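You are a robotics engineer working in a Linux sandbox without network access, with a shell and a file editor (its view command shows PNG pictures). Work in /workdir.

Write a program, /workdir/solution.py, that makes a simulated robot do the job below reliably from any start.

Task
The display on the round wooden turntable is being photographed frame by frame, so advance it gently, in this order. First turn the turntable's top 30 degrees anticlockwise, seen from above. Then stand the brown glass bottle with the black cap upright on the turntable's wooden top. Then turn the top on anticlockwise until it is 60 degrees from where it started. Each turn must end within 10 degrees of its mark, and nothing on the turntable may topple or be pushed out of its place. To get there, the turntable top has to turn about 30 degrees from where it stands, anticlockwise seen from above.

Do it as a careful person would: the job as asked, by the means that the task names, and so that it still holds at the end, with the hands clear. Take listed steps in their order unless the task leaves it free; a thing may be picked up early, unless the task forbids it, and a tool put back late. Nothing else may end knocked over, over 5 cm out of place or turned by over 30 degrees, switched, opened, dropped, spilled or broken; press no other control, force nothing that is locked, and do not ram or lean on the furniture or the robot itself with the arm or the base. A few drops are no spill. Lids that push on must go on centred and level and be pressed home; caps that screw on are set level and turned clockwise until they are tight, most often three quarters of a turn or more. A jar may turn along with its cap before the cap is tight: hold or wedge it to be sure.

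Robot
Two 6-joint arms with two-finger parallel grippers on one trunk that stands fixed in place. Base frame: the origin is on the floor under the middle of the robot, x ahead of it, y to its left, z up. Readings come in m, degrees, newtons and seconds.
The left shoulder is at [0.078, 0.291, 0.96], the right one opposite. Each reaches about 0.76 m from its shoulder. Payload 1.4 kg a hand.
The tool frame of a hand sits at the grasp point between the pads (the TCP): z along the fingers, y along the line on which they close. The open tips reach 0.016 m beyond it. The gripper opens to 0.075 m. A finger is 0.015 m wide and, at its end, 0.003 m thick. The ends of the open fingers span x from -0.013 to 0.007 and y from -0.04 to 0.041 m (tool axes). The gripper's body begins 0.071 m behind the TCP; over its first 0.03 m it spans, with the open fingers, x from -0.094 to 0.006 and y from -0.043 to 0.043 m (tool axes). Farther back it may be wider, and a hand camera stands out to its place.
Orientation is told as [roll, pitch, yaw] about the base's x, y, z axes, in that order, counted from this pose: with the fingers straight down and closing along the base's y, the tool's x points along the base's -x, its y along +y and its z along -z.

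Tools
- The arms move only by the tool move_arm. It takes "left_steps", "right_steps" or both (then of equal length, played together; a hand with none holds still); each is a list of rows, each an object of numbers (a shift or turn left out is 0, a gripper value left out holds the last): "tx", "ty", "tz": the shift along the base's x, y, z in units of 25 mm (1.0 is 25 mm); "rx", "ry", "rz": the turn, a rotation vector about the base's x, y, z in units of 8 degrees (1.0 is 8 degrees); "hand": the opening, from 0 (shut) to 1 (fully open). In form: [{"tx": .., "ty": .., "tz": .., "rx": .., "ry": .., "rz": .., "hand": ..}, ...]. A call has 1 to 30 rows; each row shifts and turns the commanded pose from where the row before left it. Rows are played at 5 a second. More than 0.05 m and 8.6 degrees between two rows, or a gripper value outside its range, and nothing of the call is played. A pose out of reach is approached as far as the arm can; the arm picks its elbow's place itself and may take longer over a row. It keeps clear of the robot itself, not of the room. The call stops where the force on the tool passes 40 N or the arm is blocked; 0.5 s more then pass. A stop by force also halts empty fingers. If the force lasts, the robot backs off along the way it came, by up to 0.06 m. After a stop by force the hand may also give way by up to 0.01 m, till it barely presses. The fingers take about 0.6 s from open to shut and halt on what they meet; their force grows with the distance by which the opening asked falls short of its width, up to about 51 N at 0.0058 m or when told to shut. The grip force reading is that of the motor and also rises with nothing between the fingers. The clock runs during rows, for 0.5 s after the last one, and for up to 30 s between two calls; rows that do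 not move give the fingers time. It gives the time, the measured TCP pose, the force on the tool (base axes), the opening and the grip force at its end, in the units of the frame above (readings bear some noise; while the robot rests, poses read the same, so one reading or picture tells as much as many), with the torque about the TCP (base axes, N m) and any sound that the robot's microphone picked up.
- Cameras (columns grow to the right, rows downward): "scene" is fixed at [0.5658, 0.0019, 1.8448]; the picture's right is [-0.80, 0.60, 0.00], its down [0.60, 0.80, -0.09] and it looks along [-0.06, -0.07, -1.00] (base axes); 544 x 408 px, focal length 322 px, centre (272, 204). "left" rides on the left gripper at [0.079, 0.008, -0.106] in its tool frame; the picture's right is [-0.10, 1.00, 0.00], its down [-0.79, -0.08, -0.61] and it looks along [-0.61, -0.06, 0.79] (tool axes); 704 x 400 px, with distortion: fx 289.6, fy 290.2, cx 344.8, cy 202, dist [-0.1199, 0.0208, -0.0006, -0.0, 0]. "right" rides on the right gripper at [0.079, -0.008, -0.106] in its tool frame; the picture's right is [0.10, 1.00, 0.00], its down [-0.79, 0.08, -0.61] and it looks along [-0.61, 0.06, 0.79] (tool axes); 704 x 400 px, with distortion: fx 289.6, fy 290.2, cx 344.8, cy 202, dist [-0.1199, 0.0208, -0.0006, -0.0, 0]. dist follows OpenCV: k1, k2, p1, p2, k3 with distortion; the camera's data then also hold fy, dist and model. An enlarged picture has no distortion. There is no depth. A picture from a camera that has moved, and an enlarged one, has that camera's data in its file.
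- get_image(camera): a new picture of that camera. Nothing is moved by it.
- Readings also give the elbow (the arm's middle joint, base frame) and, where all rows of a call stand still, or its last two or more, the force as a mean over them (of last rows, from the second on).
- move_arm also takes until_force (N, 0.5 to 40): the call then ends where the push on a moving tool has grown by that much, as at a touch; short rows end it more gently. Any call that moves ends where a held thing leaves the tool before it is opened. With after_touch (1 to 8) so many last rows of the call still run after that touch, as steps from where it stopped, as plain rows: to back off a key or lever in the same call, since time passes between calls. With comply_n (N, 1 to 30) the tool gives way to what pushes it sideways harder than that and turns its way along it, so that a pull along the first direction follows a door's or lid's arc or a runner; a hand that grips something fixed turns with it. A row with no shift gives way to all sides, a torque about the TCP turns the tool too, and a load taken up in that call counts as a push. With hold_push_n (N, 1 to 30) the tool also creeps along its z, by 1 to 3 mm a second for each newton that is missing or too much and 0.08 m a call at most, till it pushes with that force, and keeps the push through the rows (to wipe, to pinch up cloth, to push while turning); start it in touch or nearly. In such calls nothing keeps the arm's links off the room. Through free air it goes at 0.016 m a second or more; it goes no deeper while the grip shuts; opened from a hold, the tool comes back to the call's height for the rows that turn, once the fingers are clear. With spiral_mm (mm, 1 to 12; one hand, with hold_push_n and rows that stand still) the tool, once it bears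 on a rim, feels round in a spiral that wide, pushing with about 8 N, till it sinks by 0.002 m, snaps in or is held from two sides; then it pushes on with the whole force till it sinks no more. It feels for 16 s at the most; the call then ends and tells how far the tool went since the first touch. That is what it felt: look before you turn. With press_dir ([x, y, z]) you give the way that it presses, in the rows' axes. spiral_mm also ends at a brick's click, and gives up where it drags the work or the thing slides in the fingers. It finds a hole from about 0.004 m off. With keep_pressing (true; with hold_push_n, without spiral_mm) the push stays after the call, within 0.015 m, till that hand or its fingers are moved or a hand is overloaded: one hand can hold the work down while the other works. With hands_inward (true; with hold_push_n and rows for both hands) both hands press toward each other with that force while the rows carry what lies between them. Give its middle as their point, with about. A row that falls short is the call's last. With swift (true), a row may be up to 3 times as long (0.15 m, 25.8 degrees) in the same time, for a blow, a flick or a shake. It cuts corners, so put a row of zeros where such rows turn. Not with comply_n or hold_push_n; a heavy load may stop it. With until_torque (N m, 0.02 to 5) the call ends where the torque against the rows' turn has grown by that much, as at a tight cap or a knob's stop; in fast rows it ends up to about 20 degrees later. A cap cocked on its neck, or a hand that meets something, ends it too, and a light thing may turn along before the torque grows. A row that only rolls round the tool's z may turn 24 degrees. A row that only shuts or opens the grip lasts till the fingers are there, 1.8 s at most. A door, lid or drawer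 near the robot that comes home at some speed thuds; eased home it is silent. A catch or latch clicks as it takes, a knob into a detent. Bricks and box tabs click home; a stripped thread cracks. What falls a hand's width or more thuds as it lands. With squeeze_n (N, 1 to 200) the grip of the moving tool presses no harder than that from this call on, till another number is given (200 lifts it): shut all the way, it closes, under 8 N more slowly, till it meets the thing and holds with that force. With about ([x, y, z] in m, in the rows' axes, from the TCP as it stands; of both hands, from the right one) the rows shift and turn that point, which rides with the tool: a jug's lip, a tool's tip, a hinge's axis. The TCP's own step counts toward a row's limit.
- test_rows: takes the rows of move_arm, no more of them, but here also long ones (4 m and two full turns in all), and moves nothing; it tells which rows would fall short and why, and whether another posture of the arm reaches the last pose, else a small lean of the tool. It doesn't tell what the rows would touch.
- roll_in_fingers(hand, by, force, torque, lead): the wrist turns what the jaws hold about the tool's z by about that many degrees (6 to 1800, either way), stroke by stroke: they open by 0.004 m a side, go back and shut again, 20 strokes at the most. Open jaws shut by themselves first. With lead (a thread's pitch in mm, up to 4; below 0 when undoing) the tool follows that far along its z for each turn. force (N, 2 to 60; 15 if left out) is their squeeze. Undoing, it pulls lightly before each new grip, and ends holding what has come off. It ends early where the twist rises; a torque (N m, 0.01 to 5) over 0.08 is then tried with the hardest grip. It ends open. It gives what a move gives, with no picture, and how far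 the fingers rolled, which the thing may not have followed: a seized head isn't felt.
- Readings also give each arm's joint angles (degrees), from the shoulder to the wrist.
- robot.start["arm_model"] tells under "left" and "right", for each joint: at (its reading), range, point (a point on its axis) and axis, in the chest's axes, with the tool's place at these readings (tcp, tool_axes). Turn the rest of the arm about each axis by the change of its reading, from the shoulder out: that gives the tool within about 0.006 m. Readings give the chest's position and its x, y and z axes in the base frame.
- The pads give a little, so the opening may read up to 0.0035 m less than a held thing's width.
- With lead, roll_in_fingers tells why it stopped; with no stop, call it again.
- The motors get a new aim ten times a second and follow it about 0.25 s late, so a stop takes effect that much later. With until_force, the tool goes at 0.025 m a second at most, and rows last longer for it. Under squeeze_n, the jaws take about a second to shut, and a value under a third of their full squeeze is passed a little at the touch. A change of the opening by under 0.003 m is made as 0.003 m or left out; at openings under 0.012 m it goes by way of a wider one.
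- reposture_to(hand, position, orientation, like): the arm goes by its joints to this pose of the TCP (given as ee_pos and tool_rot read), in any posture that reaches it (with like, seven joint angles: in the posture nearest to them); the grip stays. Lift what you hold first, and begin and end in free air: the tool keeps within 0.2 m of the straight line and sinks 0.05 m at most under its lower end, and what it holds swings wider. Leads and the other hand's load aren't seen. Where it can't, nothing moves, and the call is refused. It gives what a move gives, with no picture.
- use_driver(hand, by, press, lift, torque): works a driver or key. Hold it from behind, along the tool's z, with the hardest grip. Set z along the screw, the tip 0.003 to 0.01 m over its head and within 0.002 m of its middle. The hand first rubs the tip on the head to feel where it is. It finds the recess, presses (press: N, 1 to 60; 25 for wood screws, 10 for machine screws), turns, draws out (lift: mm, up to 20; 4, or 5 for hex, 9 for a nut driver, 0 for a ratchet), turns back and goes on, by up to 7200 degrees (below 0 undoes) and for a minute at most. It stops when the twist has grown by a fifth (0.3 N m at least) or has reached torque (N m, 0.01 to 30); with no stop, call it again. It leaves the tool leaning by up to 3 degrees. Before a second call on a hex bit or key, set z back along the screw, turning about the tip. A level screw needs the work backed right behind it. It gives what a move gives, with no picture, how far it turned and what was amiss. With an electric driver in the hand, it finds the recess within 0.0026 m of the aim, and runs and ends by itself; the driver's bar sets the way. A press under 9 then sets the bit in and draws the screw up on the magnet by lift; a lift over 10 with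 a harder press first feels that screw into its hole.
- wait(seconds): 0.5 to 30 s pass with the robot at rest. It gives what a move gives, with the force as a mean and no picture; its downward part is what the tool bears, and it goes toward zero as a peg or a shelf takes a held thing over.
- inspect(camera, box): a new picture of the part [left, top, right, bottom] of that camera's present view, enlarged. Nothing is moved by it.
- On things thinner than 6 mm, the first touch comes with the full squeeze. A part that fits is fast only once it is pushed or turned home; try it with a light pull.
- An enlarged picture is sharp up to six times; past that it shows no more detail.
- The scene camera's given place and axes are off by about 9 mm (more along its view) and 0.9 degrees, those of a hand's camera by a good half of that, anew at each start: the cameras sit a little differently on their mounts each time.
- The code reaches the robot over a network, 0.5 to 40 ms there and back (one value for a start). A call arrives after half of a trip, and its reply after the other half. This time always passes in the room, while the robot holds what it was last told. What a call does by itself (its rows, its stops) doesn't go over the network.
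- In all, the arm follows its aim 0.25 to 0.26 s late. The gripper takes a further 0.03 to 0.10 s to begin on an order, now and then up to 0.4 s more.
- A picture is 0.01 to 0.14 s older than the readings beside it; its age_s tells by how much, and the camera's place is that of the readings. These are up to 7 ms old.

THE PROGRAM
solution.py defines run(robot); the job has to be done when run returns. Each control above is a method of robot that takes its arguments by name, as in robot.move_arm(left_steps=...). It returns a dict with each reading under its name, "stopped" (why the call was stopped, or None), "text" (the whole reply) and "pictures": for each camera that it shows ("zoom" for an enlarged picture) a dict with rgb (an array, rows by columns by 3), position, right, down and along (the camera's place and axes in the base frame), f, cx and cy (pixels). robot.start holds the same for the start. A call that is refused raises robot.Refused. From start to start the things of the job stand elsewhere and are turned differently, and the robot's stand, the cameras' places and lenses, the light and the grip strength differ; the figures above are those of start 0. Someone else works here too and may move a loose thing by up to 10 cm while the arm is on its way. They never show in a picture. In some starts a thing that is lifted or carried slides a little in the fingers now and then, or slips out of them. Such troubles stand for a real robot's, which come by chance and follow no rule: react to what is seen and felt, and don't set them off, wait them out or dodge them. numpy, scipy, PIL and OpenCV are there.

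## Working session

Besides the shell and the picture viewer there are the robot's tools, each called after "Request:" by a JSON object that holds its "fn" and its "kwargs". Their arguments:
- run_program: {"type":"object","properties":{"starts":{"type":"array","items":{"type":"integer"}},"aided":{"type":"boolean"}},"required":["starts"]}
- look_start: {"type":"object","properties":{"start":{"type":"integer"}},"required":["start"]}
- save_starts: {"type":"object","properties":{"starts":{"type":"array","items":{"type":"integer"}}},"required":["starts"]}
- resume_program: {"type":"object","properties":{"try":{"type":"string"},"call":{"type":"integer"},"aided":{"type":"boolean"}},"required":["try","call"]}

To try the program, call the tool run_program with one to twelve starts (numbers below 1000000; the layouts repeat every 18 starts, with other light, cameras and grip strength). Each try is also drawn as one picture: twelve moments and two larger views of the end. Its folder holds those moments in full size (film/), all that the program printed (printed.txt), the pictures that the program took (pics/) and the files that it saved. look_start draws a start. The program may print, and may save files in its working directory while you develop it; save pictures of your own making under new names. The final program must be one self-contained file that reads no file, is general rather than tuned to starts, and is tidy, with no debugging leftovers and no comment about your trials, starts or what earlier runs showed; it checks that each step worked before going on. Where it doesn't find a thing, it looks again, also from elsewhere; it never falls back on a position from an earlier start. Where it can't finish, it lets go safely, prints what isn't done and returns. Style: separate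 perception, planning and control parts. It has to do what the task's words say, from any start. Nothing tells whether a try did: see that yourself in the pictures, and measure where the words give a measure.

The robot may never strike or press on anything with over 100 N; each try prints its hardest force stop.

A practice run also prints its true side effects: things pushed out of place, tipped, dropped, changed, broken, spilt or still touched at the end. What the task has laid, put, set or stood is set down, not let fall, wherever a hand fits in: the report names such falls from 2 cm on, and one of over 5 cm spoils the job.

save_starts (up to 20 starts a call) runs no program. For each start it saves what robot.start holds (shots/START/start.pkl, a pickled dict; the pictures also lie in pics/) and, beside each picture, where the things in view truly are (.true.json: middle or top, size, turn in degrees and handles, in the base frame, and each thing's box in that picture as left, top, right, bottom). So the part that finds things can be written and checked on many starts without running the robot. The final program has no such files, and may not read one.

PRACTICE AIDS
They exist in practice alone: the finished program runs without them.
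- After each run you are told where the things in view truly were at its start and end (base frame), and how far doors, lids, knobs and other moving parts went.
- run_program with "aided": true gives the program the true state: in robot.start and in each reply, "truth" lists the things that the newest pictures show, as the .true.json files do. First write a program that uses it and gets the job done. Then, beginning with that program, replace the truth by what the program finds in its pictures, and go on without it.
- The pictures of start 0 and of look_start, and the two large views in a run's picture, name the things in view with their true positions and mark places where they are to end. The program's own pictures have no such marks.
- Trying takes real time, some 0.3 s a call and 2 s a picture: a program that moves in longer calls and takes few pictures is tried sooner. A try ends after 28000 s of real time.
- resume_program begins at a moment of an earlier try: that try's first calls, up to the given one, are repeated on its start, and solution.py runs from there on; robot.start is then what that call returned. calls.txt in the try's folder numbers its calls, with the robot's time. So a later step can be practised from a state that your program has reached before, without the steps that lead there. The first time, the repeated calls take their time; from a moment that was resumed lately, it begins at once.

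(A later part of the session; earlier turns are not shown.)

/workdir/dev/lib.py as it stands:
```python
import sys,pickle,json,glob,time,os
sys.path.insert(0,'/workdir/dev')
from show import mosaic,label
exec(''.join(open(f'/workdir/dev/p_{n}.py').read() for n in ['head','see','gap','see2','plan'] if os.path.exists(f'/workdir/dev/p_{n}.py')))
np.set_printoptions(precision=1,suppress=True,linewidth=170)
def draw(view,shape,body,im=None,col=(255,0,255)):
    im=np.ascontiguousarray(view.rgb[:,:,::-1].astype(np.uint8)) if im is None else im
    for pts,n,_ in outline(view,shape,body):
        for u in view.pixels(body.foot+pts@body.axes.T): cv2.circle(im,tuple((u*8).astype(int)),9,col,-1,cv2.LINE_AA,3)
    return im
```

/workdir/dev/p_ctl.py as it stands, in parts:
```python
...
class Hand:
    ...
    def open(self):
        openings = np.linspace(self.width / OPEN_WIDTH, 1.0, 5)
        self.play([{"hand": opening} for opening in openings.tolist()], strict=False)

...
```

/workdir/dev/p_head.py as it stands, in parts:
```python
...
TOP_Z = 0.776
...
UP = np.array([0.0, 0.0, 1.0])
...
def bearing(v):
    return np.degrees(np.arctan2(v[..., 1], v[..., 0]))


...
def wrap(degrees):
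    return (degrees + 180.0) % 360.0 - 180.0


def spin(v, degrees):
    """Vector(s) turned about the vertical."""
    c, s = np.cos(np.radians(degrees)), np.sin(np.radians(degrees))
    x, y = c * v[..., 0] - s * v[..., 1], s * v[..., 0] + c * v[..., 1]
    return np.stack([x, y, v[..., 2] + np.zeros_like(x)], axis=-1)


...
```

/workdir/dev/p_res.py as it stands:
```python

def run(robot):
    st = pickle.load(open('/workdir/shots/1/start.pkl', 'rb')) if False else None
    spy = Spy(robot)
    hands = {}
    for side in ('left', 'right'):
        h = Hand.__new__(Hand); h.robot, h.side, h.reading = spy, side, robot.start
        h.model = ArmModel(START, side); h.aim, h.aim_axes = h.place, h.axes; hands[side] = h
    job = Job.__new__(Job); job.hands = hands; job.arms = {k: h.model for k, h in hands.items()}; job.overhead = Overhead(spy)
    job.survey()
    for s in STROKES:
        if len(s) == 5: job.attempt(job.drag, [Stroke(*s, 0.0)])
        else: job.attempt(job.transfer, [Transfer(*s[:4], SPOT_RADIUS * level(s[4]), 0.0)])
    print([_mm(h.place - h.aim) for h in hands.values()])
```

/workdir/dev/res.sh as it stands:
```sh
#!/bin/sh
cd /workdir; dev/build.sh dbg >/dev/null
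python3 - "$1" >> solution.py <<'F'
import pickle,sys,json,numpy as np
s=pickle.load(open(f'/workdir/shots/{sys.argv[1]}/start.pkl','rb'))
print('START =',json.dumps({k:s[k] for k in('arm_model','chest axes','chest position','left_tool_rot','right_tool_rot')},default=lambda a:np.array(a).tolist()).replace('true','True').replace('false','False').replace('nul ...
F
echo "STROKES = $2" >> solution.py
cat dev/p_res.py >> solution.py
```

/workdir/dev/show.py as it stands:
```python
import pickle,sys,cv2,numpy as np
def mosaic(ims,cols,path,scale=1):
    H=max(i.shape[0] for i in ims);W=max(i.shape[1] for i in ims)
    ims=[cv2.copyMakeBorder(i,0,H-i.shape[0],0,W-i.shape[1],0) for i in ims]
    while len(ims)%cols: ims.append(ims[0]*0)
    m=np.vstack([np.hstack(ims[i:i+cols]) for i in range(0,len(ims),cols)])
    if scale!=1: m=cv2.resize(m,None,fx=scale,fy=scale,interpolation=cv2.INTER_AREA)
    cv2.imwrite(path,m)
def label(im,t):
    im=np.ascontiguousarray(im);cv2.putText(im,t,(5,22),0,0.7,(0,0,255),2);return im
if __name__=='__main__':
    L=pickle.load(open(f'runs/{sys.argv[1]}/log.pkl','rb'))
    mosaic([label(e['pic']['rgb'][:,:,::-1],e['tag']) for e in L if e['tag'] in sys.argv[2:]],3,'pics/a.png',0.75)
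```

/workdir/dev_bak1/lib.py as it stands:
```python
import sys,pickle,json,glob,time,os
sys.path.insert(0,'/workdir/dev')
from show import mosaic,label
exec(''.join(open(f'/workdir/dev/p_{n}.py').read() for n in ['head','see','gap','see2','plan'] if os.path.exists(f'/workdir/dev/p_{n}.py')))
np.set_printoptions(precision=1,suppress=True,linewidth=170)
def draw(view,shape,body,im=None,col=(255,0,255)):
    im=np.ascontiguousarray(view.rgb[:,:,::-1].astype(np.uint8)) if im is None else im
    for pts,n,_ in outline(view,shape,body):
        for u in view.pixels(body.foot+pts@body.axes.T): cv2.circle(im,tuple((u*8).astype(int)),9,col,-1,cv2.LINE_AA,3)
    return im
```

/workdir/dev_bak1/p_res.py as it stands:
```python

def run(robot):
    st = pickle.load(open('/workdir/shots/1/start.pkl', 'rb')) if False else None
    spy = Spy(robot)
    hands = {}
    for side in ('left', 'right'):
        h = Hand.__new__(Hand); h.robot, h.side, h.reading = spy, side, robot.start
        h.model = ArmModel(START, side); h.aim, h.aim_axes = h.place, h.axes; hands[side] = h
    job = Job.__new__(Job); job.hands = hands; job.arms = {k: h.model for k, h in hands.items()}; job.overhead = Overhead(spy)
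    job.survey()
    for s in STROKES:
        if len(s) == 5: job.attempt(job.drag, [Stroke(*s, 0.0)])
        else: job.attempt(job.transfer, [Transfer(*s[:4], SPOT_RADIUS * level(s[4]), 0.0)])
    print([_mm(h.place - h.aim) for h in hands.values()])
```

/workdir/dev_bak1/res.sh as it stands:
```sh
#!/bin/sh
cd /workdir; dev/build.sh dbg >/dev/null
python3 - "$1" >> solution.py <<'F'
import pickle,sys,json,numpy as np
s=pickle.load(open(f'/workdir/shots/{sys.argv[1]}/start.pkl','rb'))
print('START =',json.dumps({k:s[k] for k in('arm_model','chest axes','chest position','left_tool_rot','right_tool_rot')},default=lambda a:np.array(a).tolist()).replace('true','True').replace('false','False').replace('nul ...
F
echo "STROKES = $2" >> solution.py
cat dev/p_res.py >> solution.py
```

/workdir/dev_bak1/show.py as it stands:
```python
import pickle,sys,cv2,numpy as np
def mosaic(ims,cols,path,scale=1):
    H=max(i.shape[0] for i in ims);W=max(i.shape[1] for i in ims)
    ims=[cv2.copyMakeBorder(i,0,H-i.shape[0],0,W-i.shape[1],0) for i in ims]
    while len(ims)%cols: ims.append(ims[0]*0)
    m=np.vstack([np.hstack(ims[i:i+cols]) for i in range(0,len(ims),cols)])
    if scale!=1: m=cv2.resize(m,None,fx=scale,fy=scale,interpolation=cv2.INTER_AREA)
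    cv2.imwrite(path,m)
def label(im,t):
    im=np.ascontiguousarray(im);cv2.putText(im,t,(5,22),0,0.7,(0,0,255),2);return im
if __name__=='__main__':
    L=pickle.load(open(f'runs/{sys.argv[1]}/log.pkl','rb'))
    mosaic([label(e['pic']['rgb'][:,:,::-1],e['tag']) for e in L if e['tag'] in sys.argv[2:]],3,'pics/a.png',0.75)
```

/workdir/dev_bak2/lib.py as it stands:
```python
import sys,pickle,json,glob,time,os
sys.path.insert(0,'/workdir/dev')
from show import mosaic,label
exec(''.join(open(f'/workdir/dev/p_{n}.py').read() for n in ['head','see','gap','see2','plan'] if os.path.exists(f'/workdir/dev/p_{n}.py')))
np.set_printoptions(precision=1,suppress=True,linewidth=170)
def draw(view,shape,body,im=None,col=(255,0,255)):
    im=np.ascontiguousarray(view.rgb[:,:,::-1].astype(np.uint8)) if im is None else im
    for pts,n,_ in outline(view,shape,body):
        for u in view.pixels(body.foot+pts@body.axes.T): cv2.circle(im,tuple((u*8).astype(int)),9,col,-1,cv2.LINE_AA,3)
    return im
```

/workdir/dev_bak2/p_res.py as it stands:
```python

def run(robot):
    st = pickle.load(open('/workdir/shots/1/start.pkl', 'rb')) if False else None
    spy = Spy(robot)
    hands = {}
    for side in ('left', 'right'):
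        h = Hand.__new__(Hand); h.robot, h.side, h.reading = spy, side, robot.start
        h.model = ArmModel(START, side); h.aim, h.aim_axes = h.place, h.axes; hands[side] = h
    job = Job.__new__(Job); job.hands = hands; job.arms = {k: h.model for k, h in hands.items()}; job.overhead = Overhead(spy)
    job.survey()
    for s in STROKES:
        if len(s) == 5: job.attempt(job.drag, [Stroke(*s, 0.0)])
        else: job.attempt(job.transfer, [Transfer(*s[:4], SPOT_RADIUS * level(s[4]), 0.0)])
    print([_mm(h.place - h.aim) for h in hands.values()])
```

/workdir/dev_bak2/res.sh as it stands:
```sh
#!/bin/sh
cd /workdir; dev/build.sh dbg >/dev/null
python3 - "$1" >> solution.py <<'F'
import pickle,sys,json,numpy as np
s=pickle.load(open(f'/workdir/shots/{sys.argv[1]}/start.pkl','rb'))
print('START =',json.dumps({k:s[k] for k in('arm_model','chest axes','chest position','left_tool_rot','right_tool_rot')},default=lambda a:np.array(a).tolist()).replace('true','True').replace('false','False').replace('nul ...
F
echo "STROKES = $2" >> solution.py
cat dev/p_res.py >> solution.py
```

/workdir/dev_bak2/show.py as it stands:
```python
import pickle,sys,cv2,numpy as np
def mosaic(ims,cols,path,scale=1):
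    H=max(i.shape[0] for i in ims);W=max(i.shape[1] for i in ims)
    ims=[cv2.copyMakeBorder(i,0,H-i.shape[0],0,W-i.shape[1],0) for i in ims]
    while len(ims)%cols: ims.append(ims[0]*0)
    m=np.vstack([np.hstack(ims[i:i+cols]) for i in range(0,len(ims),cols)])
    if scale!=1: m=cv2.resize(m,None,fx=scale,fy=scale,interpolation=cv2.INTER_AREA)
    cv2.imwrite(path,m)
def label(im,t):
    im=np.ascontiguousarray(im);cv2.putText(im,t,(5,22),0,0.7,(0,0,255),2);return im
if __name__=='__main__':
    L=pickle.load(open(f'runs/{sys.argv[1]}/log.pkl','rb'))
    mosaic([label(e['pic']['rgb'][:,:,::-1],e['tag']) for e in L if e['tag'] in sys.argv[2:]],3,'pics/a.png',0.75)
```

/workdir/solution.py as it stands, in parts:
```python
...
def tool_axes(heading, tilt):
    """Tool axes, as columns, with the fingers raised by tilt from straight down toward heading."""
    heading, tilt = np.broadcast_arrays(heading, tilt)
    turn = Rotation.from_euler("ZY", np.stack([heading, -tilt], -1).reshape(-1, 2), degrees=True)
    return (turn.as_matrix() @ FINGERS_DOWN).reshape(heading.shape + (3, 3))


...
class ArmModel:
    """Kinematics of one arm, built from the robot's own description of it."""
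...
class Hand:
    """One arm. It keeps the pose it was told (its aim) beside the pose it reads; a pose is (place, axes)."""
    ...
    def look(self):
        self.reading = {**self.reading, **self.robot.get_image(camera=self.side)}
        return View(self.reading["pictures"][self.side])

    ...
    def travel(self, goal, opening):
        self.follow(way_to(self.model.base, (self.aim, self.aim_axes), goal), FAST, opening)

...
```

```bash
cd /workdir; head -c 2500 runs/022_start8/printed.txt; sed -n 66,78p runs/022_start8/calls.txt; ls runs/022_start8/film
```

```text
  c5 surv 0.0 155.0 [-231,123,-36] [-233,122,23]0 e105 f4
   right 200.0 30.0 13.2 42.0 1.1
  c13 bear True [-1,1,-2]
  c23 surv 32.0 187.3 [-231,123,-36] [-233,122,23]0 e70 f10
   right 45.0 36.9 8.4 177 6.4
  c54 bear True [4,1,-2]
  c61 surv 32.5 187.4 [-152,9,0] [-153,8,59]0 e62 f13
   right 210.0 27.5 21.2 48.0 3.0
  c72 bear True [5,1,-6]
  c82 surv 32.5 187.4 [-152,9,0] [-153,8,59]0 e56 f12
   left 140.0 27.5 -26.5 48.0 3.7
  c89 bear True [5,-3,-4]
  c91 stopped in row 2 (left hand): the arm was blocked (hand on something outside); the commanded pose is now the measured one
This step is begun anew: the left arm was stopped: stopped in row 2 (left hand): the arm was blocked (hand on something outside); the commanded pose is now the measured one
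  c96 surv 32.5 187.4 [-152,9,0] [-153,8,59]0 e64 f13
   left 125.0 27.5 -22.6 48.0 3.3
  c103 stopped in row 21 (left hand): the arm was blocked (hand on something outside); the commanded pose is now the measured one
This step is begun anew: the left arm was stopped: stopped in row 21 (left hand): the arm was blocked (hand on something outside); the commanded pose is now the measured one
  c108 surv 32.0 187.2 [-151,10,0] [-153,9,59]0 e48 f11
   right 210.0 28.0 22.4 48.0 3.1
  c117 stopped in row 20 (right hand): the arm was blocked (hand on something outside); the commanded pose is now the measured one
This step is begun anew: the right arm was stopped: stopped in row 20 (right hand): the arm was blocked (hand on something outside); the commanded pose is now the measured one
  c122 surv 32.0 187.2 [-151,10,0] [-153,9,59]0 e86 f8
   left 125.0 28.0 -23.5 48.0 2.8
  c129 stopped in row 25 (left hand): the arm was blocked (hand on something outside); the commanded pose is now the measured one
This step is begun anew: the left arm was stopped: stopped in row 25 (left hand): the arm was blocked (hand on something outside); the commanded pose is now the measured one
  c134 surv 32.0 187.1 [-151,10,0] [-153,9,59]0 e48 f10
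   right 225.0 14.0 9.9 48.0 4.8
  c141 stopped in row 23 (right hand): the arm was blocked (hand on something outside); the commanded pose is now the measured one
This step is begun anew: the right arm was stopped: stopped in row 23 (right hand): the arm was blocked (hand on something outside); the commanded pose is now the measured one
  c146 surv 32.0 187.1 [-151,10,0] [-153,9,59]0 e79 f11
   left 140.0 28.0 -27.6 48.0 3.3
  c153 stopped in row 24 (left hand): the arm was blocked (hand on som66 110.3 s move_arm
67 111.1 s move_arm
68 111.8 s move_arm
69 112.5 s move_arm
70 114.6 s move_arm
71 117.7 s move_arm
72 118.7 s move_arm
73 123.2 s move_arm
74 123.9 s move_arm
75 124.6 s move_arm
76 128.2 s move_arm
77 130.9 s move_arm
78 134.0 s move_arm
00_0s.png
01_37s.png
02_70s.png
03_118s.png
04_167s.png
05_226s.png
06_290s.png
07_378s.png
08_460s.png
09_525s.png
10_555s.png
11_587s.png
```

View /workdir/runs/022_start8/film.png

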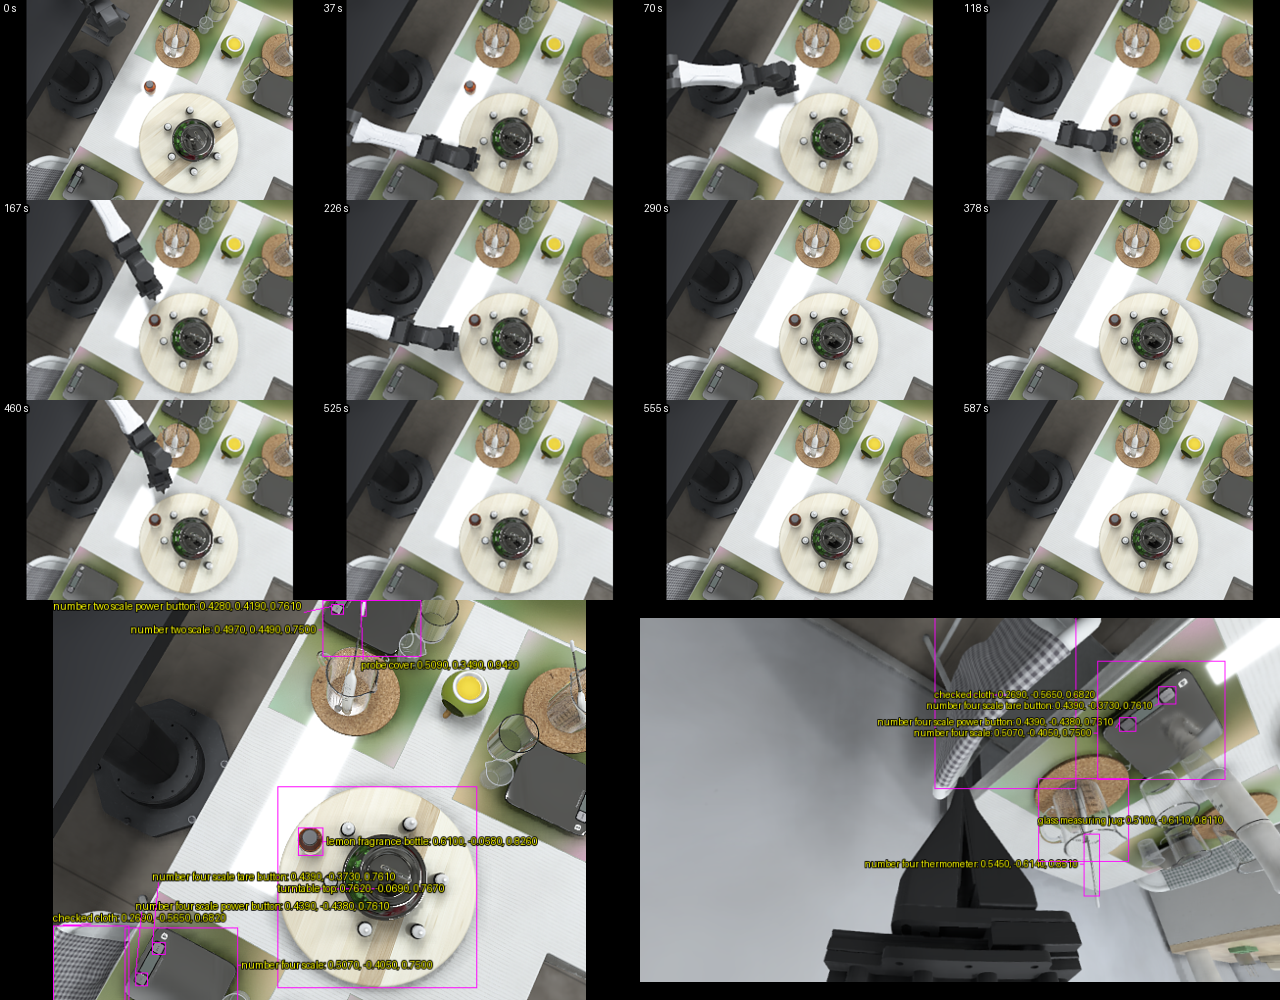

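```bash
cd /workdir; cat > dev/p_probe.py <<'E'

def run(robot):
    r = robot.start
    print({k: r[k] for k in r if k.startswith('right') and 'allow' not in k})
    h = Hand.__new__(Hand); h.robot, h.side, h.reading = robot, 'left', r
    h.model = ArmModel(START, 'left'); h.aim, h.aim_axes = h.place, h.axes; h.aim_known = True
    p = np.array([0.42, 0.08, 0.86]); a = tool_axes(-70.0, 30.0)
    h.travel((p, a), 1.0)
    h.look(); robot.inspect(camera='left', box=[200, 60, 520, 250]); robot.get_image(camera='right')
E
sed -e 's/cat dev\/p_res.py/cat dev\/${3:-p_res.py}/' -i dev/res.sh; dev/res.sh 8 '[]' p_probe.py; tail -3 solution.py
```

```text
    p = np.array([0.42, 0.08, 0.86]); a = tool_axes(-70.0, 30.0)
    h.travel((p, a), 1.0)
    h.look(); robot.inspect(camera='left', box=[200, 60, 520, 250]); robot.get_image(camera='right')
```

Request:
{"fn": "resume_program", "kwargs": {"try": "022_start8", "call": 72}}

```text
start 8: the program ran to its end; ended at 124 s after 4 calls; force stops 0; side effects: turntable top is still touched; picture: runs/023_start8/film.png
truly, at the start (base frame, m): turntable top middle [0.762, -0.069, 0.767], turned to 155.0 degrees (shut 0.0, open 360.0); lemon fragrance bottle middle [0.529, 0.053, 0.79], turned -52.0 degrees; wooden turntable top [0.762, -0.069, 0.776], turned -25.0 degrees; fragrance bottle cap middle [0.529, 0.053, 0.836], turned -52.0 degrees; number four scale power button middle [0.439, -0.438, 0.761], slid to -0.0 (shut 0.0, open 0.001); number four scale tare button middle [0.439, -0.373, 0.761], slid to -0.0 (shut 0.0, open 0.001); probe cover middle [0.509, 0.349, 0.942], turned 170.0 degrees; candle wick middle [0.523, 0.26, 0.805], turned 112.0 degrees; glass measuring jug middle [0.518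, 0.263, 0.811], turned -14.0 degrees; number two thermometer middle [0.528, 0.287, 0.852], turned 170.0 degrees; checked cloth middle [0.269, -0.565, 0.682], its own corners [[0.352, -0.698, 0.587], [0.344, -0.422, 0.589], [0.249, -0.444, 0.552], [0.264, -0.696, 0.557]], 24% lying open; number four thermometer middle [0.545, -0.614, 0.851], turned -38.0 degrees; number four scale middle [0.507, -0.405, 0.75], turned -90.0 degrees; glass measuring jug middle [0.51, -0.611, 0.811], turned 54.0 degrees; laminated work mat middle [0.525, -0.493, 0.74], turned -91.0 degrees; number two cork trivet middle [0.546, 0.271, 0.745], turned -80.0 degrees
truly, at the end (base frame, m): turntable top middle [0.762, -0.069, 0.767], turned to 187.4 degrees (shut 0.0, open 360.0); lemon fragrance bottle middle [0.609, -0.061, 0.826], turned -80.0 degrees; dye bottle middle [0.674, -0.114, 0.82], turned -35.0 degrees; dropper cap middle [0.674, -0.114, 0.855], turned -35.0 degrees; wax succulent middle [0.721, -0.081, 0.819], turned -84.0 degrees; wax leaf middle [0.738, -0.107, 0.815], turned 177.0 degrees; wax succulent middle [0.712, -0.056, 0.819], turned -151.0 degrees; fragrance bottle cap middle [0.609, -0.061, 0.872], turned -80.0 degrees; wax succulent middle [0.758, -0.103, 0.817], turned 50.0 degrees; dye bottle middle [0.662, -0.01, 0.82], turned -98.0 degrees; wax succulent middle [0.739, -0.057, 0.821], turned 7.0 degrees; wax succulent middle [0.722, -0.032, 0.819], turned 141.0 degrees; dye bottle middle [0.774, -0.157, 0.82], turned -7.0 degrees; dropper cap middle [0.662, -0.01, 0.855], turned -98.0 degrees; dropper cap middle [0.774, -0.157, 0.855], turned -7.0 degrees; tiered stand middle [0.764, -0.056, 0.883], turned 1.0 degrees
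truly, parts that move: turntable top turns from 0 (shut) to 360 (open) degrees: 155 at the start, 155 to 188.1 on the way, 187.4 at the end; number four scale power button slides from 0 (shut) to 1 (open) mm: -0 at the start, -0 to -0 on the way, -0 at the end; number four scale tare button slides from 0 (shut) to 1 (open) mm: -0 at the start, -0 to -0 on the way, -0 at the end; number two scale tare button slides from 0 (shut) to 1 (open) mm: -0 at the start, -0 to -0 on the way, -0 at the end; number two scale power button slides from 0 (shut) to 1 (open) mm: -0 at the start, -0 to -0 on the way, -0 at the end; spray trigger turns from 0 (shut) to 22 (open) degrees: -0 at the start, -0 to -0 on the way, -0 at the end
{'right_ee_pos': [0.635, -0.1385, 0.7893], 'right_tool_rot': [0.3, -47.7, 21.0], 'right_ft_force': [-0.2, -0.7, 7.6], 'right_ft_torque': [0.0, 0.02, -0.08], 'right_gripper_width': 0.0, 'right_grasp_force': 40.9, 'right_joint angles': [14.6, 54.2, 0.0, 80.7, -2.5, 84.9, -4.4], 'right_elbow': [0.2871, -0.2409, 1.114]}
```

```bash
cd /workdir; ls runs/023_start8/pics; python3 - <<'E'
import cv2,glob,numpy as np
f=sorted(glob.glob('runs/023_start8/pics/*.png'))[-3:];print(f)
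ims=[cv2.imread(x) for x in f];ims=[cv2.resize(i,(704,int(i.shape[0]*704/i.shape[1]))) for i in ims]
H=max(i.shape[0] for i in ims);ims=[cv2.copyMakeBorder(i,0,H-i.shape[0],0,0,0) for i in ims]
cv2.imwrite('pics/a.png',np.hstack(ims[:2]))
E
```

```text
093_left.json
093_left.png
094_zoom.json
094_zoom.png
095_right.json
095_right.png
['runs/023_start8/pics/093_left.png', 'runs/023_start8/pics/094_zoom.png', 'runs/023_start8/pics/095_right.png']
```

View /workdir/pics/a.png

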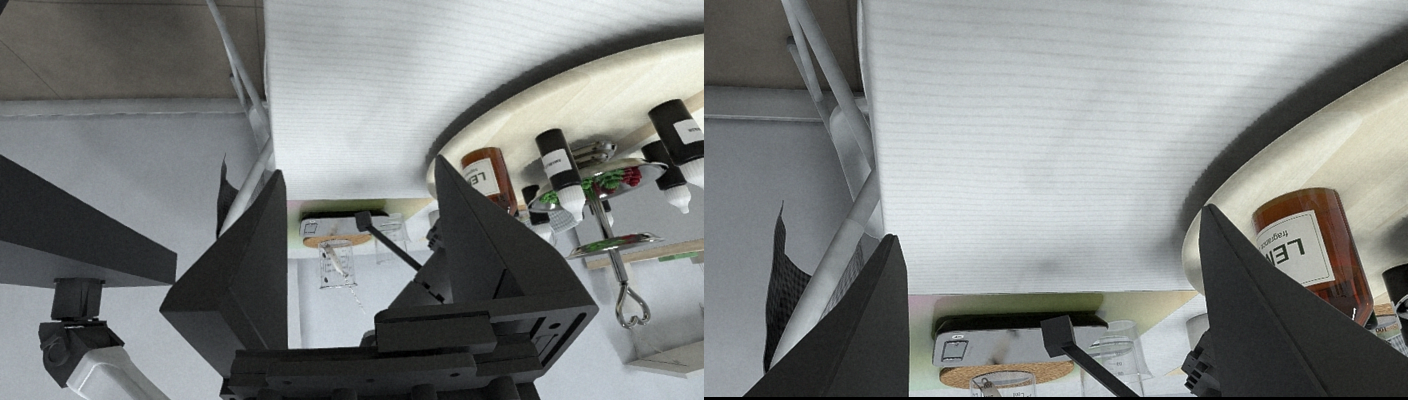

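```bash
cd /workdir; cat > dev/t26.py <<'E'
from lib import *
for run in sys.argv[1:]:
  L=pickle.load(open(f'runs/{run}/log.pkl','rb'));print(run)
  for i,e in enumerate(L):
    if e['where'][1] in('drag','locate_disc') or e['where'][2] in ('drag',):
        for f in e['fits']:
            if f['disc'] and 'top' in e['state']:
                c=np.array(e['state']['top']['centre']);c[2]=TOP_Z;s=e['state'];side=min(('left','right'),key=lambda k:np.linalg.norm(np.array(s[k+'_ee_pos'])-c))
                tcp=np.array(s[side+'_ee_pos']);lev=Rotation.align_vectors([UP],[f['axes'][:,2]])[0];seen=lev.apply(f['foot']-tcp);g=f['guess'][0]
                out=tcp+spin(seen,0.5*wrap(bearing(g-tcp)-bearing(seen)));h=bearing(c-tcp)
                print(' ',i,s['call'],side[0],'tilt %.0f'%-s[side+'_tool_rot'][1],'guess',1000*spin(g-c,-h),'raw',1000*spin(f['foot']-c,-h),'out',1000*spin(out-c,-h),'lev',spin(lev.as_rotvec(degrees=True),-h),'%.2f'%f['score'])
E
python3 dev/t26.py 022_start8 022_start0 022_start13 020_start16 019_start9 | cut -c1-150
```

```text
022_start8
  3 8 r tilt 42 guess [-6.7  0.1  0. ] raw [ 1.9 10.3  3.5] out [ 0.1  4.  -0.7] lev [-1.1  0.8  0. ] 0.73
  18 64 r tilt 48 guess [0.2 0.1 0. ] raw [ 11.1   1.1 -15.5] out [19.9  2.2  2.6] lev [ 1.4 -3.7  0. ] 0.75
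  23 85 l tilt 48 guess [ 7.8 18.3  0. ] raw [ -6.7  25.8 -13.5] out [-1.4 24.1 -3.9] lev [ 2.  -1.9  0. ] 0.78
  27 99 l tilt 46 guess [-3.  17.2  0. ] raw [ -7.7  28.4 -11.9] out [-4.8 25.6 -6.6] lev [ 2.4 -0.9  0. ] 0.91
  31 111 r tilt 48 guess [15.1  9.1  0. ] raw [3.9 6.7 1.6] out [3.9 7.4 1.7] lev [-0.3 -0.   0. ] 0.90
  35 125 l tilt 46 guess [-6.8  6.8  0. ] raw [ -7.3  28.6 -14. ] out [-2.8 20.  -6.5] lev [ 1.9 -1.4  0. ] 0.91
  39 137 r tilt 47 guess [6.  4.4 0. ] raw [ 3.5  6.6 -0.5] out [4.8 5.1 2.2] lev [-0.4 -0.6  0. ] 0.87
  43 149 l tilt 46 guess [-1.5  6.2  0. ] raw [ -7.   30.4 -12.9] out [-3.  20.7 -6.4] lev [ 2.1 -1.1  0. ] 0.92
  47 161 r tilt 46 guess [4.5 4.7 0. ] raw [ 11.3   2.  -10.3] out [15.4  5.1 -1.3] lev [ 1.5 -1.9  0. ] 0.78
  51 173 l tilt 46 guess [ 2.9 15.9  0. ] raw [ -6.3  29.7 -12. ] out [-3.8 24.9 -7.8] lev [ 2.  -0.7  0. ] 0.91
  55 185 l tilt 46 guess [-5.1 14.8  0. ] raw [ -7.2  28.1 -12.9] out [-4.1 23.9 -7.5] lev [ 2.1 -0.9  0. ] 0.91
  59 197 r tilt 46 guess [13.   8.2  0. ] raw [ 10.8   1.5 -20. ] out [22.2  6.8  4.3] lev [ 1.7 -5.2  0. ] 0.72
  63 209 l tilt 46 guess [ 3.9 23.3  0. ] raw [ -7.8  27.8 -18.3] out [-1.5 27.5 -6.3] lev [ 1.9 -2.4  0. ] 0.63
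  67 221 r tilt 46 guess [18.8 12.9  0. ] raw [ 10.6   1.  -15.7] out [18.5  9.3  1.1] lev [ 2.2 -3.6  0. ] 0.77
  71 233 l tilt 46 guess [-5.8 21.7  0. ] raw [ -7.1  28.5 -12.7] out [-4.4 27.8 -7.2] lev [ 2.4 -0.9  0. ] 0.91
  75 245 l tilt 46 guess [-1.  22.2  0. ] raw [ -5.8  28.8 -11.4] out [-4.5 28.1 -8.9] lev [ 2.4 -0.3  0. ] 0.91
  79 258 l tilt 46 guess [-2.3 22.1  0. ] raw [ -7.9  28.1 -18.9] out [-1.3 27.1 -5.9] lev [ 1.7 -2.6  0. ] 0.72
022_start0
  3 8 r tilt 42 guess [-14.4   0.    0. ] raw [-5.6  7.2  2.1] out [-8.3  3.9 -3.8] lev [0.2 1.2 0. ] 1.00
  18 67 l tilt 42 guess [-3.5 -7.3  0. ] raw [-11.2  12.5 -22.2] out [-3.6  4.4 -9.1] lev [ 1.4 -2.8  0. ] 0.99
  23 84 r tilt 42 guess [-7.9  1.3  0. ] raw [-5.5  6.9  2.7] out [-8.   4.6 -2.5] lev [0.5 1.2 0. ] 0.96
022_start13
  5 10 r tilt 43 guess [-6.1 12.4  0. ] raw [ 6.7  9.6 20.7] out [-0.6 11.4  3.4] lev [0.3 3.6 0. ] 0.97
  20 69 l tilt 49 guess [-11.4   5.6   0. ] raw [-0.9  2.9  5.8] out [-3.5  3.4  0.3] lev [-0.9  1.2  0. ] 0.94
  25 87 l tilt 49 guess [-2.6  6.1  0. ] raw [-0.4  6.2  7.7] out [-3.7  5.5  0.6] lev [-0.6  1.5  0. ] 0.97
  29 105 r tilt 48 guess [3.9 5.9 0. ] raw [ 6.7  3.5 18.6] out [0.9 6.2 5.4] lev [1.5 2.9 0. ] 0.93
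020_start16
  4 9 r tilt 35 guess [-4.3  8.5  0. ] raw [-2.6 -3.4  3.7] out [-3.4  3.   2. ] lev [0.4 0.4 0. ] 0.70
  19 65 r tilt 35 guess [-3.7  8.9  0. ] raw [-2.4 -3.1  3. ] out [-3.   3.6  1.9] lev [0.6 0.2 0. ] 0.78
  23 80 r tilt 35 guess [-2.3  9.4  0. ] raw [-2.3 -3.4  0.8] out [-1.6  3.6  2.3] lev [ 0.6 -0.3  0. ] 0.80
019_start9
  3 8 r tilt 36 guess [-27.   -1.2   0. ] raw [ 8.3 -0.3 29. ] out [-2.7 -0.   1.2] lev [0.8 5.6 0. ] 0.90
  16 60 r tilt 36 guess [-26.9   3.7   0. ] raw [ 7.2 -4.9 22.3] out [0.2 1.8 4.7] lev [2.2 3.5 0. ] 0.92
  20 77 r tilt 36 guess [-25.1 -10.3   0. ] raw [ 2.   8.4 29.2] out [-6.7 -2.7  6.2] lev [-1.5  4.6  0. ] 0.91
```

```bash
cd /workdir; cat > dev/p_probe.py <<'E'

def run(robot):
    r = robot.start
    print({k: r[k] for k in r if k.startswith('left') and 'allow' not in k})
    h = Hand.__new__(Hand); h.robot, h.side, h.reading = robot, 'right', r
    h.model = ArmModel(START, 'right'); h.aim, h.aim_axes = h.place, h.axes; h.aim_known = True
    p = np.array([0.46, -0.14, 0.90]); a = tool_axes(72.0, 45.0)
    h.travel((p, a), 1.0)
    h.look(); robot.inspect(camera='right', box=[200, 20, 520, 210]); robot.get_image(camera='left')
E
dev/res.sh 8 '[]' p_probe.py
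```

```text
(no output)
```

Request:
{"fn": "resume_program", "kwargs": {"try": "022_start8", "call": 129}}

```text
start 8: the program ran to its end; ended at 261 s after 5 calls; force stops 0; side effects: turntable top is still touched; picture: runs/024_start8/film.png
truly, at the start (base frame, m): turntable top middle [0.762, -0.069, 0.767], turned to 155.0 degrees (shut 0.0, open 360.0); lemon fragrance bottle middle [0.529, 0.053, 0.79], turned -52.0 degrees; wooden turntable top [0.762, -0.069, 0.776], turned -25.0 degrees; fragrance bottle cap middle [0.529, 0.053, 0.836], turned -52.0 degrees; number four scale power button middle [0.439, -0.438, 0.761], slid to -0.0 (shut 0.0, open 0.001); number four scale tare button middle [0.439, -0.373, 0.761], slid to -0.0 (shut 0.0, open 0.001); probe cover middle [0.509, 0.349, 0.942], turned 170.0 degrees; candle wick middle [0.523, 0.26, 0.805], turned 112.0 degrees; glass measuring jug middle [0.518, 0.263, 0.811], turned -14.0 degrees; number two thermometer middle [0.528, 0.287, 0.852], turned 170.0 degrees; checked cloth middle [0.269, -0.565, 0.682], its own corners [[0.352, -0.698, 0.587], [0.344, -0.422, 0.589], [0.249, -0.444, 0.552], [0.264, -0.696, 0.557]], 24% lying open; number four thermometer middle [0.545, -0.614, 0.851], turned -38.0 degrees; number four scale middle [0.507, -0.405, 0.75], turned -90.0 degrees; glass measuring jug middle [0.51, -0.611, 0.811], turned 54.0 degrees; laminated work mat middle [0.525, -0.493, 0.74], turned -91.0 degrees; number two cork trivet middle [0.546, 0.271, 0.745], turned -80.0 degrees
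truly, at the end (base frame, m): turntable top middle [0.762, -0.069, 0.767], turned to 187.1 degrees (shut 0.0, open 360.0); lemon fragrance bottle middle [0.609, -0.06, 0.826], turned -81.0 degrees; wooden turntable top [0.762, -0.069, 0.776], turned 7.0 degrees; dye bottle middle [0.761, 0.053, 0.82], turned -178.0 degrees; dropper cap middle [0.761, 0.053, 0.855], turned -178.0 degrees; dye bottle middle [0.663, -0.01, 0.82], turned -98.0 degrees; dropper cap middle [0.663, -0.01, 0.855], turned -98.0 degrees; wax succulent middle [0.749, -0.019, 0.821], turned 74.0 degrees; wax succulent middle [0.722, -0.032, 0.819], turned 141.0 degrees; wax rose middle [0.779, -0.021, 0.818], turned 158.0 degrees; wax succulent middle [0.713, -0.056, 0.819], turned -151.0 degrees; wax succulent middle [0.739, -0.057, 0.821], turned 7.0 degrees; tiered stand middle [0.764, -0.056, 0.883], turned 1.0 degrees; wax rose middle [0.79, -0.049, 0.82], turned 24.0 degrees; wax succulent middle [0.722, -0.081, 0.818], turned -83.0 degrees; fragrance bottle cap middle [0.609, -0.06, 0.872], turned -81.0 degrees
truly, parts that move: turntable top turns from 0 (shut) to 360 (open) degrees: 155 at the start, 155 to 187.4 on the way, 187.1 at the end; number four scale power button slides from 0 (shut) to 1 (open) mm: -0 at the start, -0 to -0 on the way, -0 at the end; number four scale tare button slides from 0 (shut) to 1 (open) mm: -0 at the start, -0 to -0 on the way, -0 at the end; spray trigger turns from 0 (shut) to 22 (open) degrees: -0 at the start, -0 to -0 on the way, -0 at the end; number two scale tare button slides from 0 (shut) to 1 (open) mm: -0 at the start, -0 to -0 on the way, -0 at the end; number two scale power button slides from 0 (shut) to 1 (open) mm: -0 at the start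, -0 to -0 on the way, -0 at the end
{'left_ee_pos': [0.6921, 0.0778, 0.7894], 'left_tool_rot': [0.0, -50.5, -23.1], 'left_ft_force': [2.4, -1.0, -0.1], 'left_ft_torque': [-0.11, -0.13, 0.03], 'left_gripper_width': 0.0, 'left_grasp_force': 42.1, 'left_joint angles': [18.7, 71.3, 0.0, 48.1, 10.2, 86.6, -2.8], 'left_elbow': [0.316, 0.2131, 1.0439]}
```

```bash
cd /workdir; cat > dev/t27.py <<'E'
from lib import *
for run in sys.argv[1:]:
  L=pickle.load(open(f'runs/{run}/log.pkl','rb'));print(run)
  for i,e in enumerate(L):
    s=e['state']
    if e['where'][1]=='drag' or e['where'][0]=='survey': print(s.get('call'),e['where'][:2],s['left_ee_pos'],s['left_tool_rot'],s['right_ee_pos'],s['right_tool_rot'])
E
python3 dev/t27.py 022_start8 | head -22; grep -n "stopped" runs/022_start8/printed.txt | grep " c" | cut -c1-45 | head -8;  python3 dev/t27.py 020_start16
```

```text
022_start8
13:  c91 stopped in row 2 (left hand): the ar
14:This step is begun anew: the left arm was 
17:  c103 stopped in row 21 (left hand): the 
18:This step is begun anew: the left arm was 
21:  c117 stopped in row 20 (right hand): the
22:This step is begun anew: the right arm was
25:  c129 stopped in row 25 (left hand): the 
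26:This step is begun anew: the left arm was 
020_start16
```

```bash
cd /workdir; sed -i "s/if e\['where'\]\[1\]=='drag' or e\['where'\]\[0\]=='survey'/if e['where'][1] in('drag','survey') or e['where'][2]=='drag'/" dev/t27.py; python3 - <<'E'
import pickle
L=pickle.load(open('/workdir/runs/022_start8/log.pkl','rb'));print([e['where'] for e in L[:6]])
for run in('022_start8','020_start16'):
  L=pickle.load(open(f'/workdir/runs/{run}/log.pkl','rb'));n=0
  for e in L:
    s=e['state']
    if e['where'][:2]==['look','drag'] or e['where'][0]=='survey':
        n+=1
        if n<17:print(s.get('call'),e['where'][0],s['left_ee_pos'],s['left_tool_rot'],s['right_ee_pos'],s['right_tool_rot'])
E
```

```text
[['__init__', 'survey', 'survey'], ['__init__', 'close_up', 'fit_disc'], ['__init__', 'close_up', 'bottle_at'], ['__init__', 'look', 'drag'], ['__init__', 'close_up', 'bottle_at'], ['__init__', 'survey', 'survey']]
```

```bash
cd /workdir; python3 - <<'E'
import pickle
for run in('022_start8','020_start16'):
  L=pickle.load(open(f'/workdir/runs/{run}/log.pkl','rb'));n=0
  for e in L:
    s=e['state']
    if e['where'][1:]==['look','drag'] or e['where'][1]=='survey':
        n+=1
        if n<17:print(s.get('call'),e['where'][1],s['left_ee_pos'],s['left_tool_rot'],s['right_ee_pos'],s['right_tool_rot'])
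E
```

```text
3 survey [0.1686, 0.4904, 1.0292] [0.1, -14.8, 60.4] [0.1708, -0.489, 1.0301] [0.1, -14.9, -60.0]
8 look [0.1687, 0.4907, 1.0294] [0.0, -14.8, 60.4] [0.5227, -0.1931, 0.904] [0.2, -42.3, 12.9]
21 survey [0.1695, 0.4917, 1.03] [0.1, -14.9, 60.3] [0.1711, -0.4889, 1.0312] [0.0, -15.1, -59.9]
59 survey [0.17, 0.4924, 1.0306] [0.1, -15.0, 60.2] [0.1751, -0.4896, 1.0305] [-0.1, -15.1, -59.6]
64 look [0.1701, 0.4924, 1.0307] [0.1, -15.0, 60.2] [0.5499, -0.2239, 0.905] [-0.3, -48.2, 21.2]
80 survey [0.1702, 0.4925, 1.0307] [0.1, -15.0, 60.1] [0.1739, -0.4929, 1.0327] [-0.1, -15.2, -60.1]
85 look [0.5387, 0.0613, 0.9026] [-0.2, -48.4, -26.3] [0.1734, -0.4929, 1.0324] [-0.1, -15.1, -60.1]
94 survey [0.1646, 0.4912, 1.0227] [0.3, -12.9, 60.0] [0.1735, -0.4928, 1.0322] [-0.1, -15.1, -60.1]
99 look [0.5455, 0.0971, 0.8993] [0.2, -46.4, -22.5] [0.1734, -0.4928, 1.0321] [-0.1, -15.1, -60.1]
106 survey [0.1617, 0.4888, 1.0214] [0.2, -12.8, 60.3] [0.1735, -0.4928, 1.0321] [-0.1, -15.1, -60.1]
111 look [0.1618, 0.489, 1.0215] [0.2, -12.8, 60.3] [0.5577, -0.2082, 0.9048] [-0.4, -48.4, 22.4]
120 survey [0.162, 0.4892, 1.0218] [0.2, -12.8, 60.3] [0.1638, -0.4903, 1.0227] [-0.2, -13.2, -60.1]
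125 look [0.5337, 0.0856, 0.8973] [-0.5, -46.3, -22.7] [0.1636, -0.4905, 1.0226] [-0.2, -13.2, -60.2]
132 survey [0.1602, 0.4916, 1.0225] [0.3, -12.5, 60.3] [0.1636, -0.4905, 1.0226] [-0.2, -13.2, -60.2]
137 look [0.1602, 0.4919, 1.0228] [0.3, -12.6, 60.2] [0.5554, -0.2131, 0.8945] [0.1, -46.6, 9.4]
144 survey [0.1603, 0.492, 1.0231] [0.4, -12.6, 60.2] [0.1647, -0.4893, 1.0195] [-0.2, -12.5, -59.8]
3 survey [0.1714, 0.4908, 1.031] [0.1, -15.0, 59.9] [0.1714, -0.4891, 1.0316] [0.1, -15.2, -59.6]
9 look [0.1714, 0.4908, 1.031] [0.1, -15.0, 59.9] [0.5182, -0.1675, 0.9056] [0.3, -35.4, 4.3]
22 survey [0.1714, 0.4908, 1.031] [0.1, -15.0, 59.9] [0.1706, -0.4921, 1.0317] [-0.3, -15.4, -60.0]
60 survey [0.1715, 0.4907, 1.031] [0.1, -15.0, 59.9] [0.172, -0.4916, 1.0299] [-0.1, -15.1, -59.7]
65 look [0.1714, 0.4907, 1.031] [0.1, -15.0, 59.9] [0.5318, -0.1836, 0.9036] [0.4, -35.3, 2.2]
75 survey [0.1714, 0.4907, 1.031] [0.1, -15.0, 59.9] [0.1698, -0.492, 1.0275] [0.0, -15.0, -59.9]
80 look [0.1714, 0.4907, 1.031] [0.1, -15.0, 59.9] [0.5529, -0.215, 0.9027] [0.0, -35.3, 10.3]
91 survey [0.1714, 0.4907, 1.031] [0.1, -15.0, 59.9] [0.1706, -0.4923, 1.0296] [-0.1, -15.3, -59.9]
```

```bash
cd /workdir; python3 - <<'E'
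import cv2,glob,numpy as np
f=sorted(glob.glob('runs/024_start8/pics/*.png'))[-3:];print(f)
ims=[cv2.imread(x) for x in f];ims=[cv2.resize(i,(704,int(i.shape[0]*704/i.shape[1])))[::-1,::-1] for i in ims]
H=max(i.shape[0] for i in ims);ims=[cv2.copyMakeBorder(i,0,H-i.shape[0],0,0,0) for i in ims]
cv2.imwrite('pics/a.png',np.hstack([ims[0],ims[2]]))
E
```

```text
['runs/024_start8/pics/164_right.png', 'runs/024_start8/pics/165_zoom.png', 'runs/024_start8/pics/166_left.png']
```

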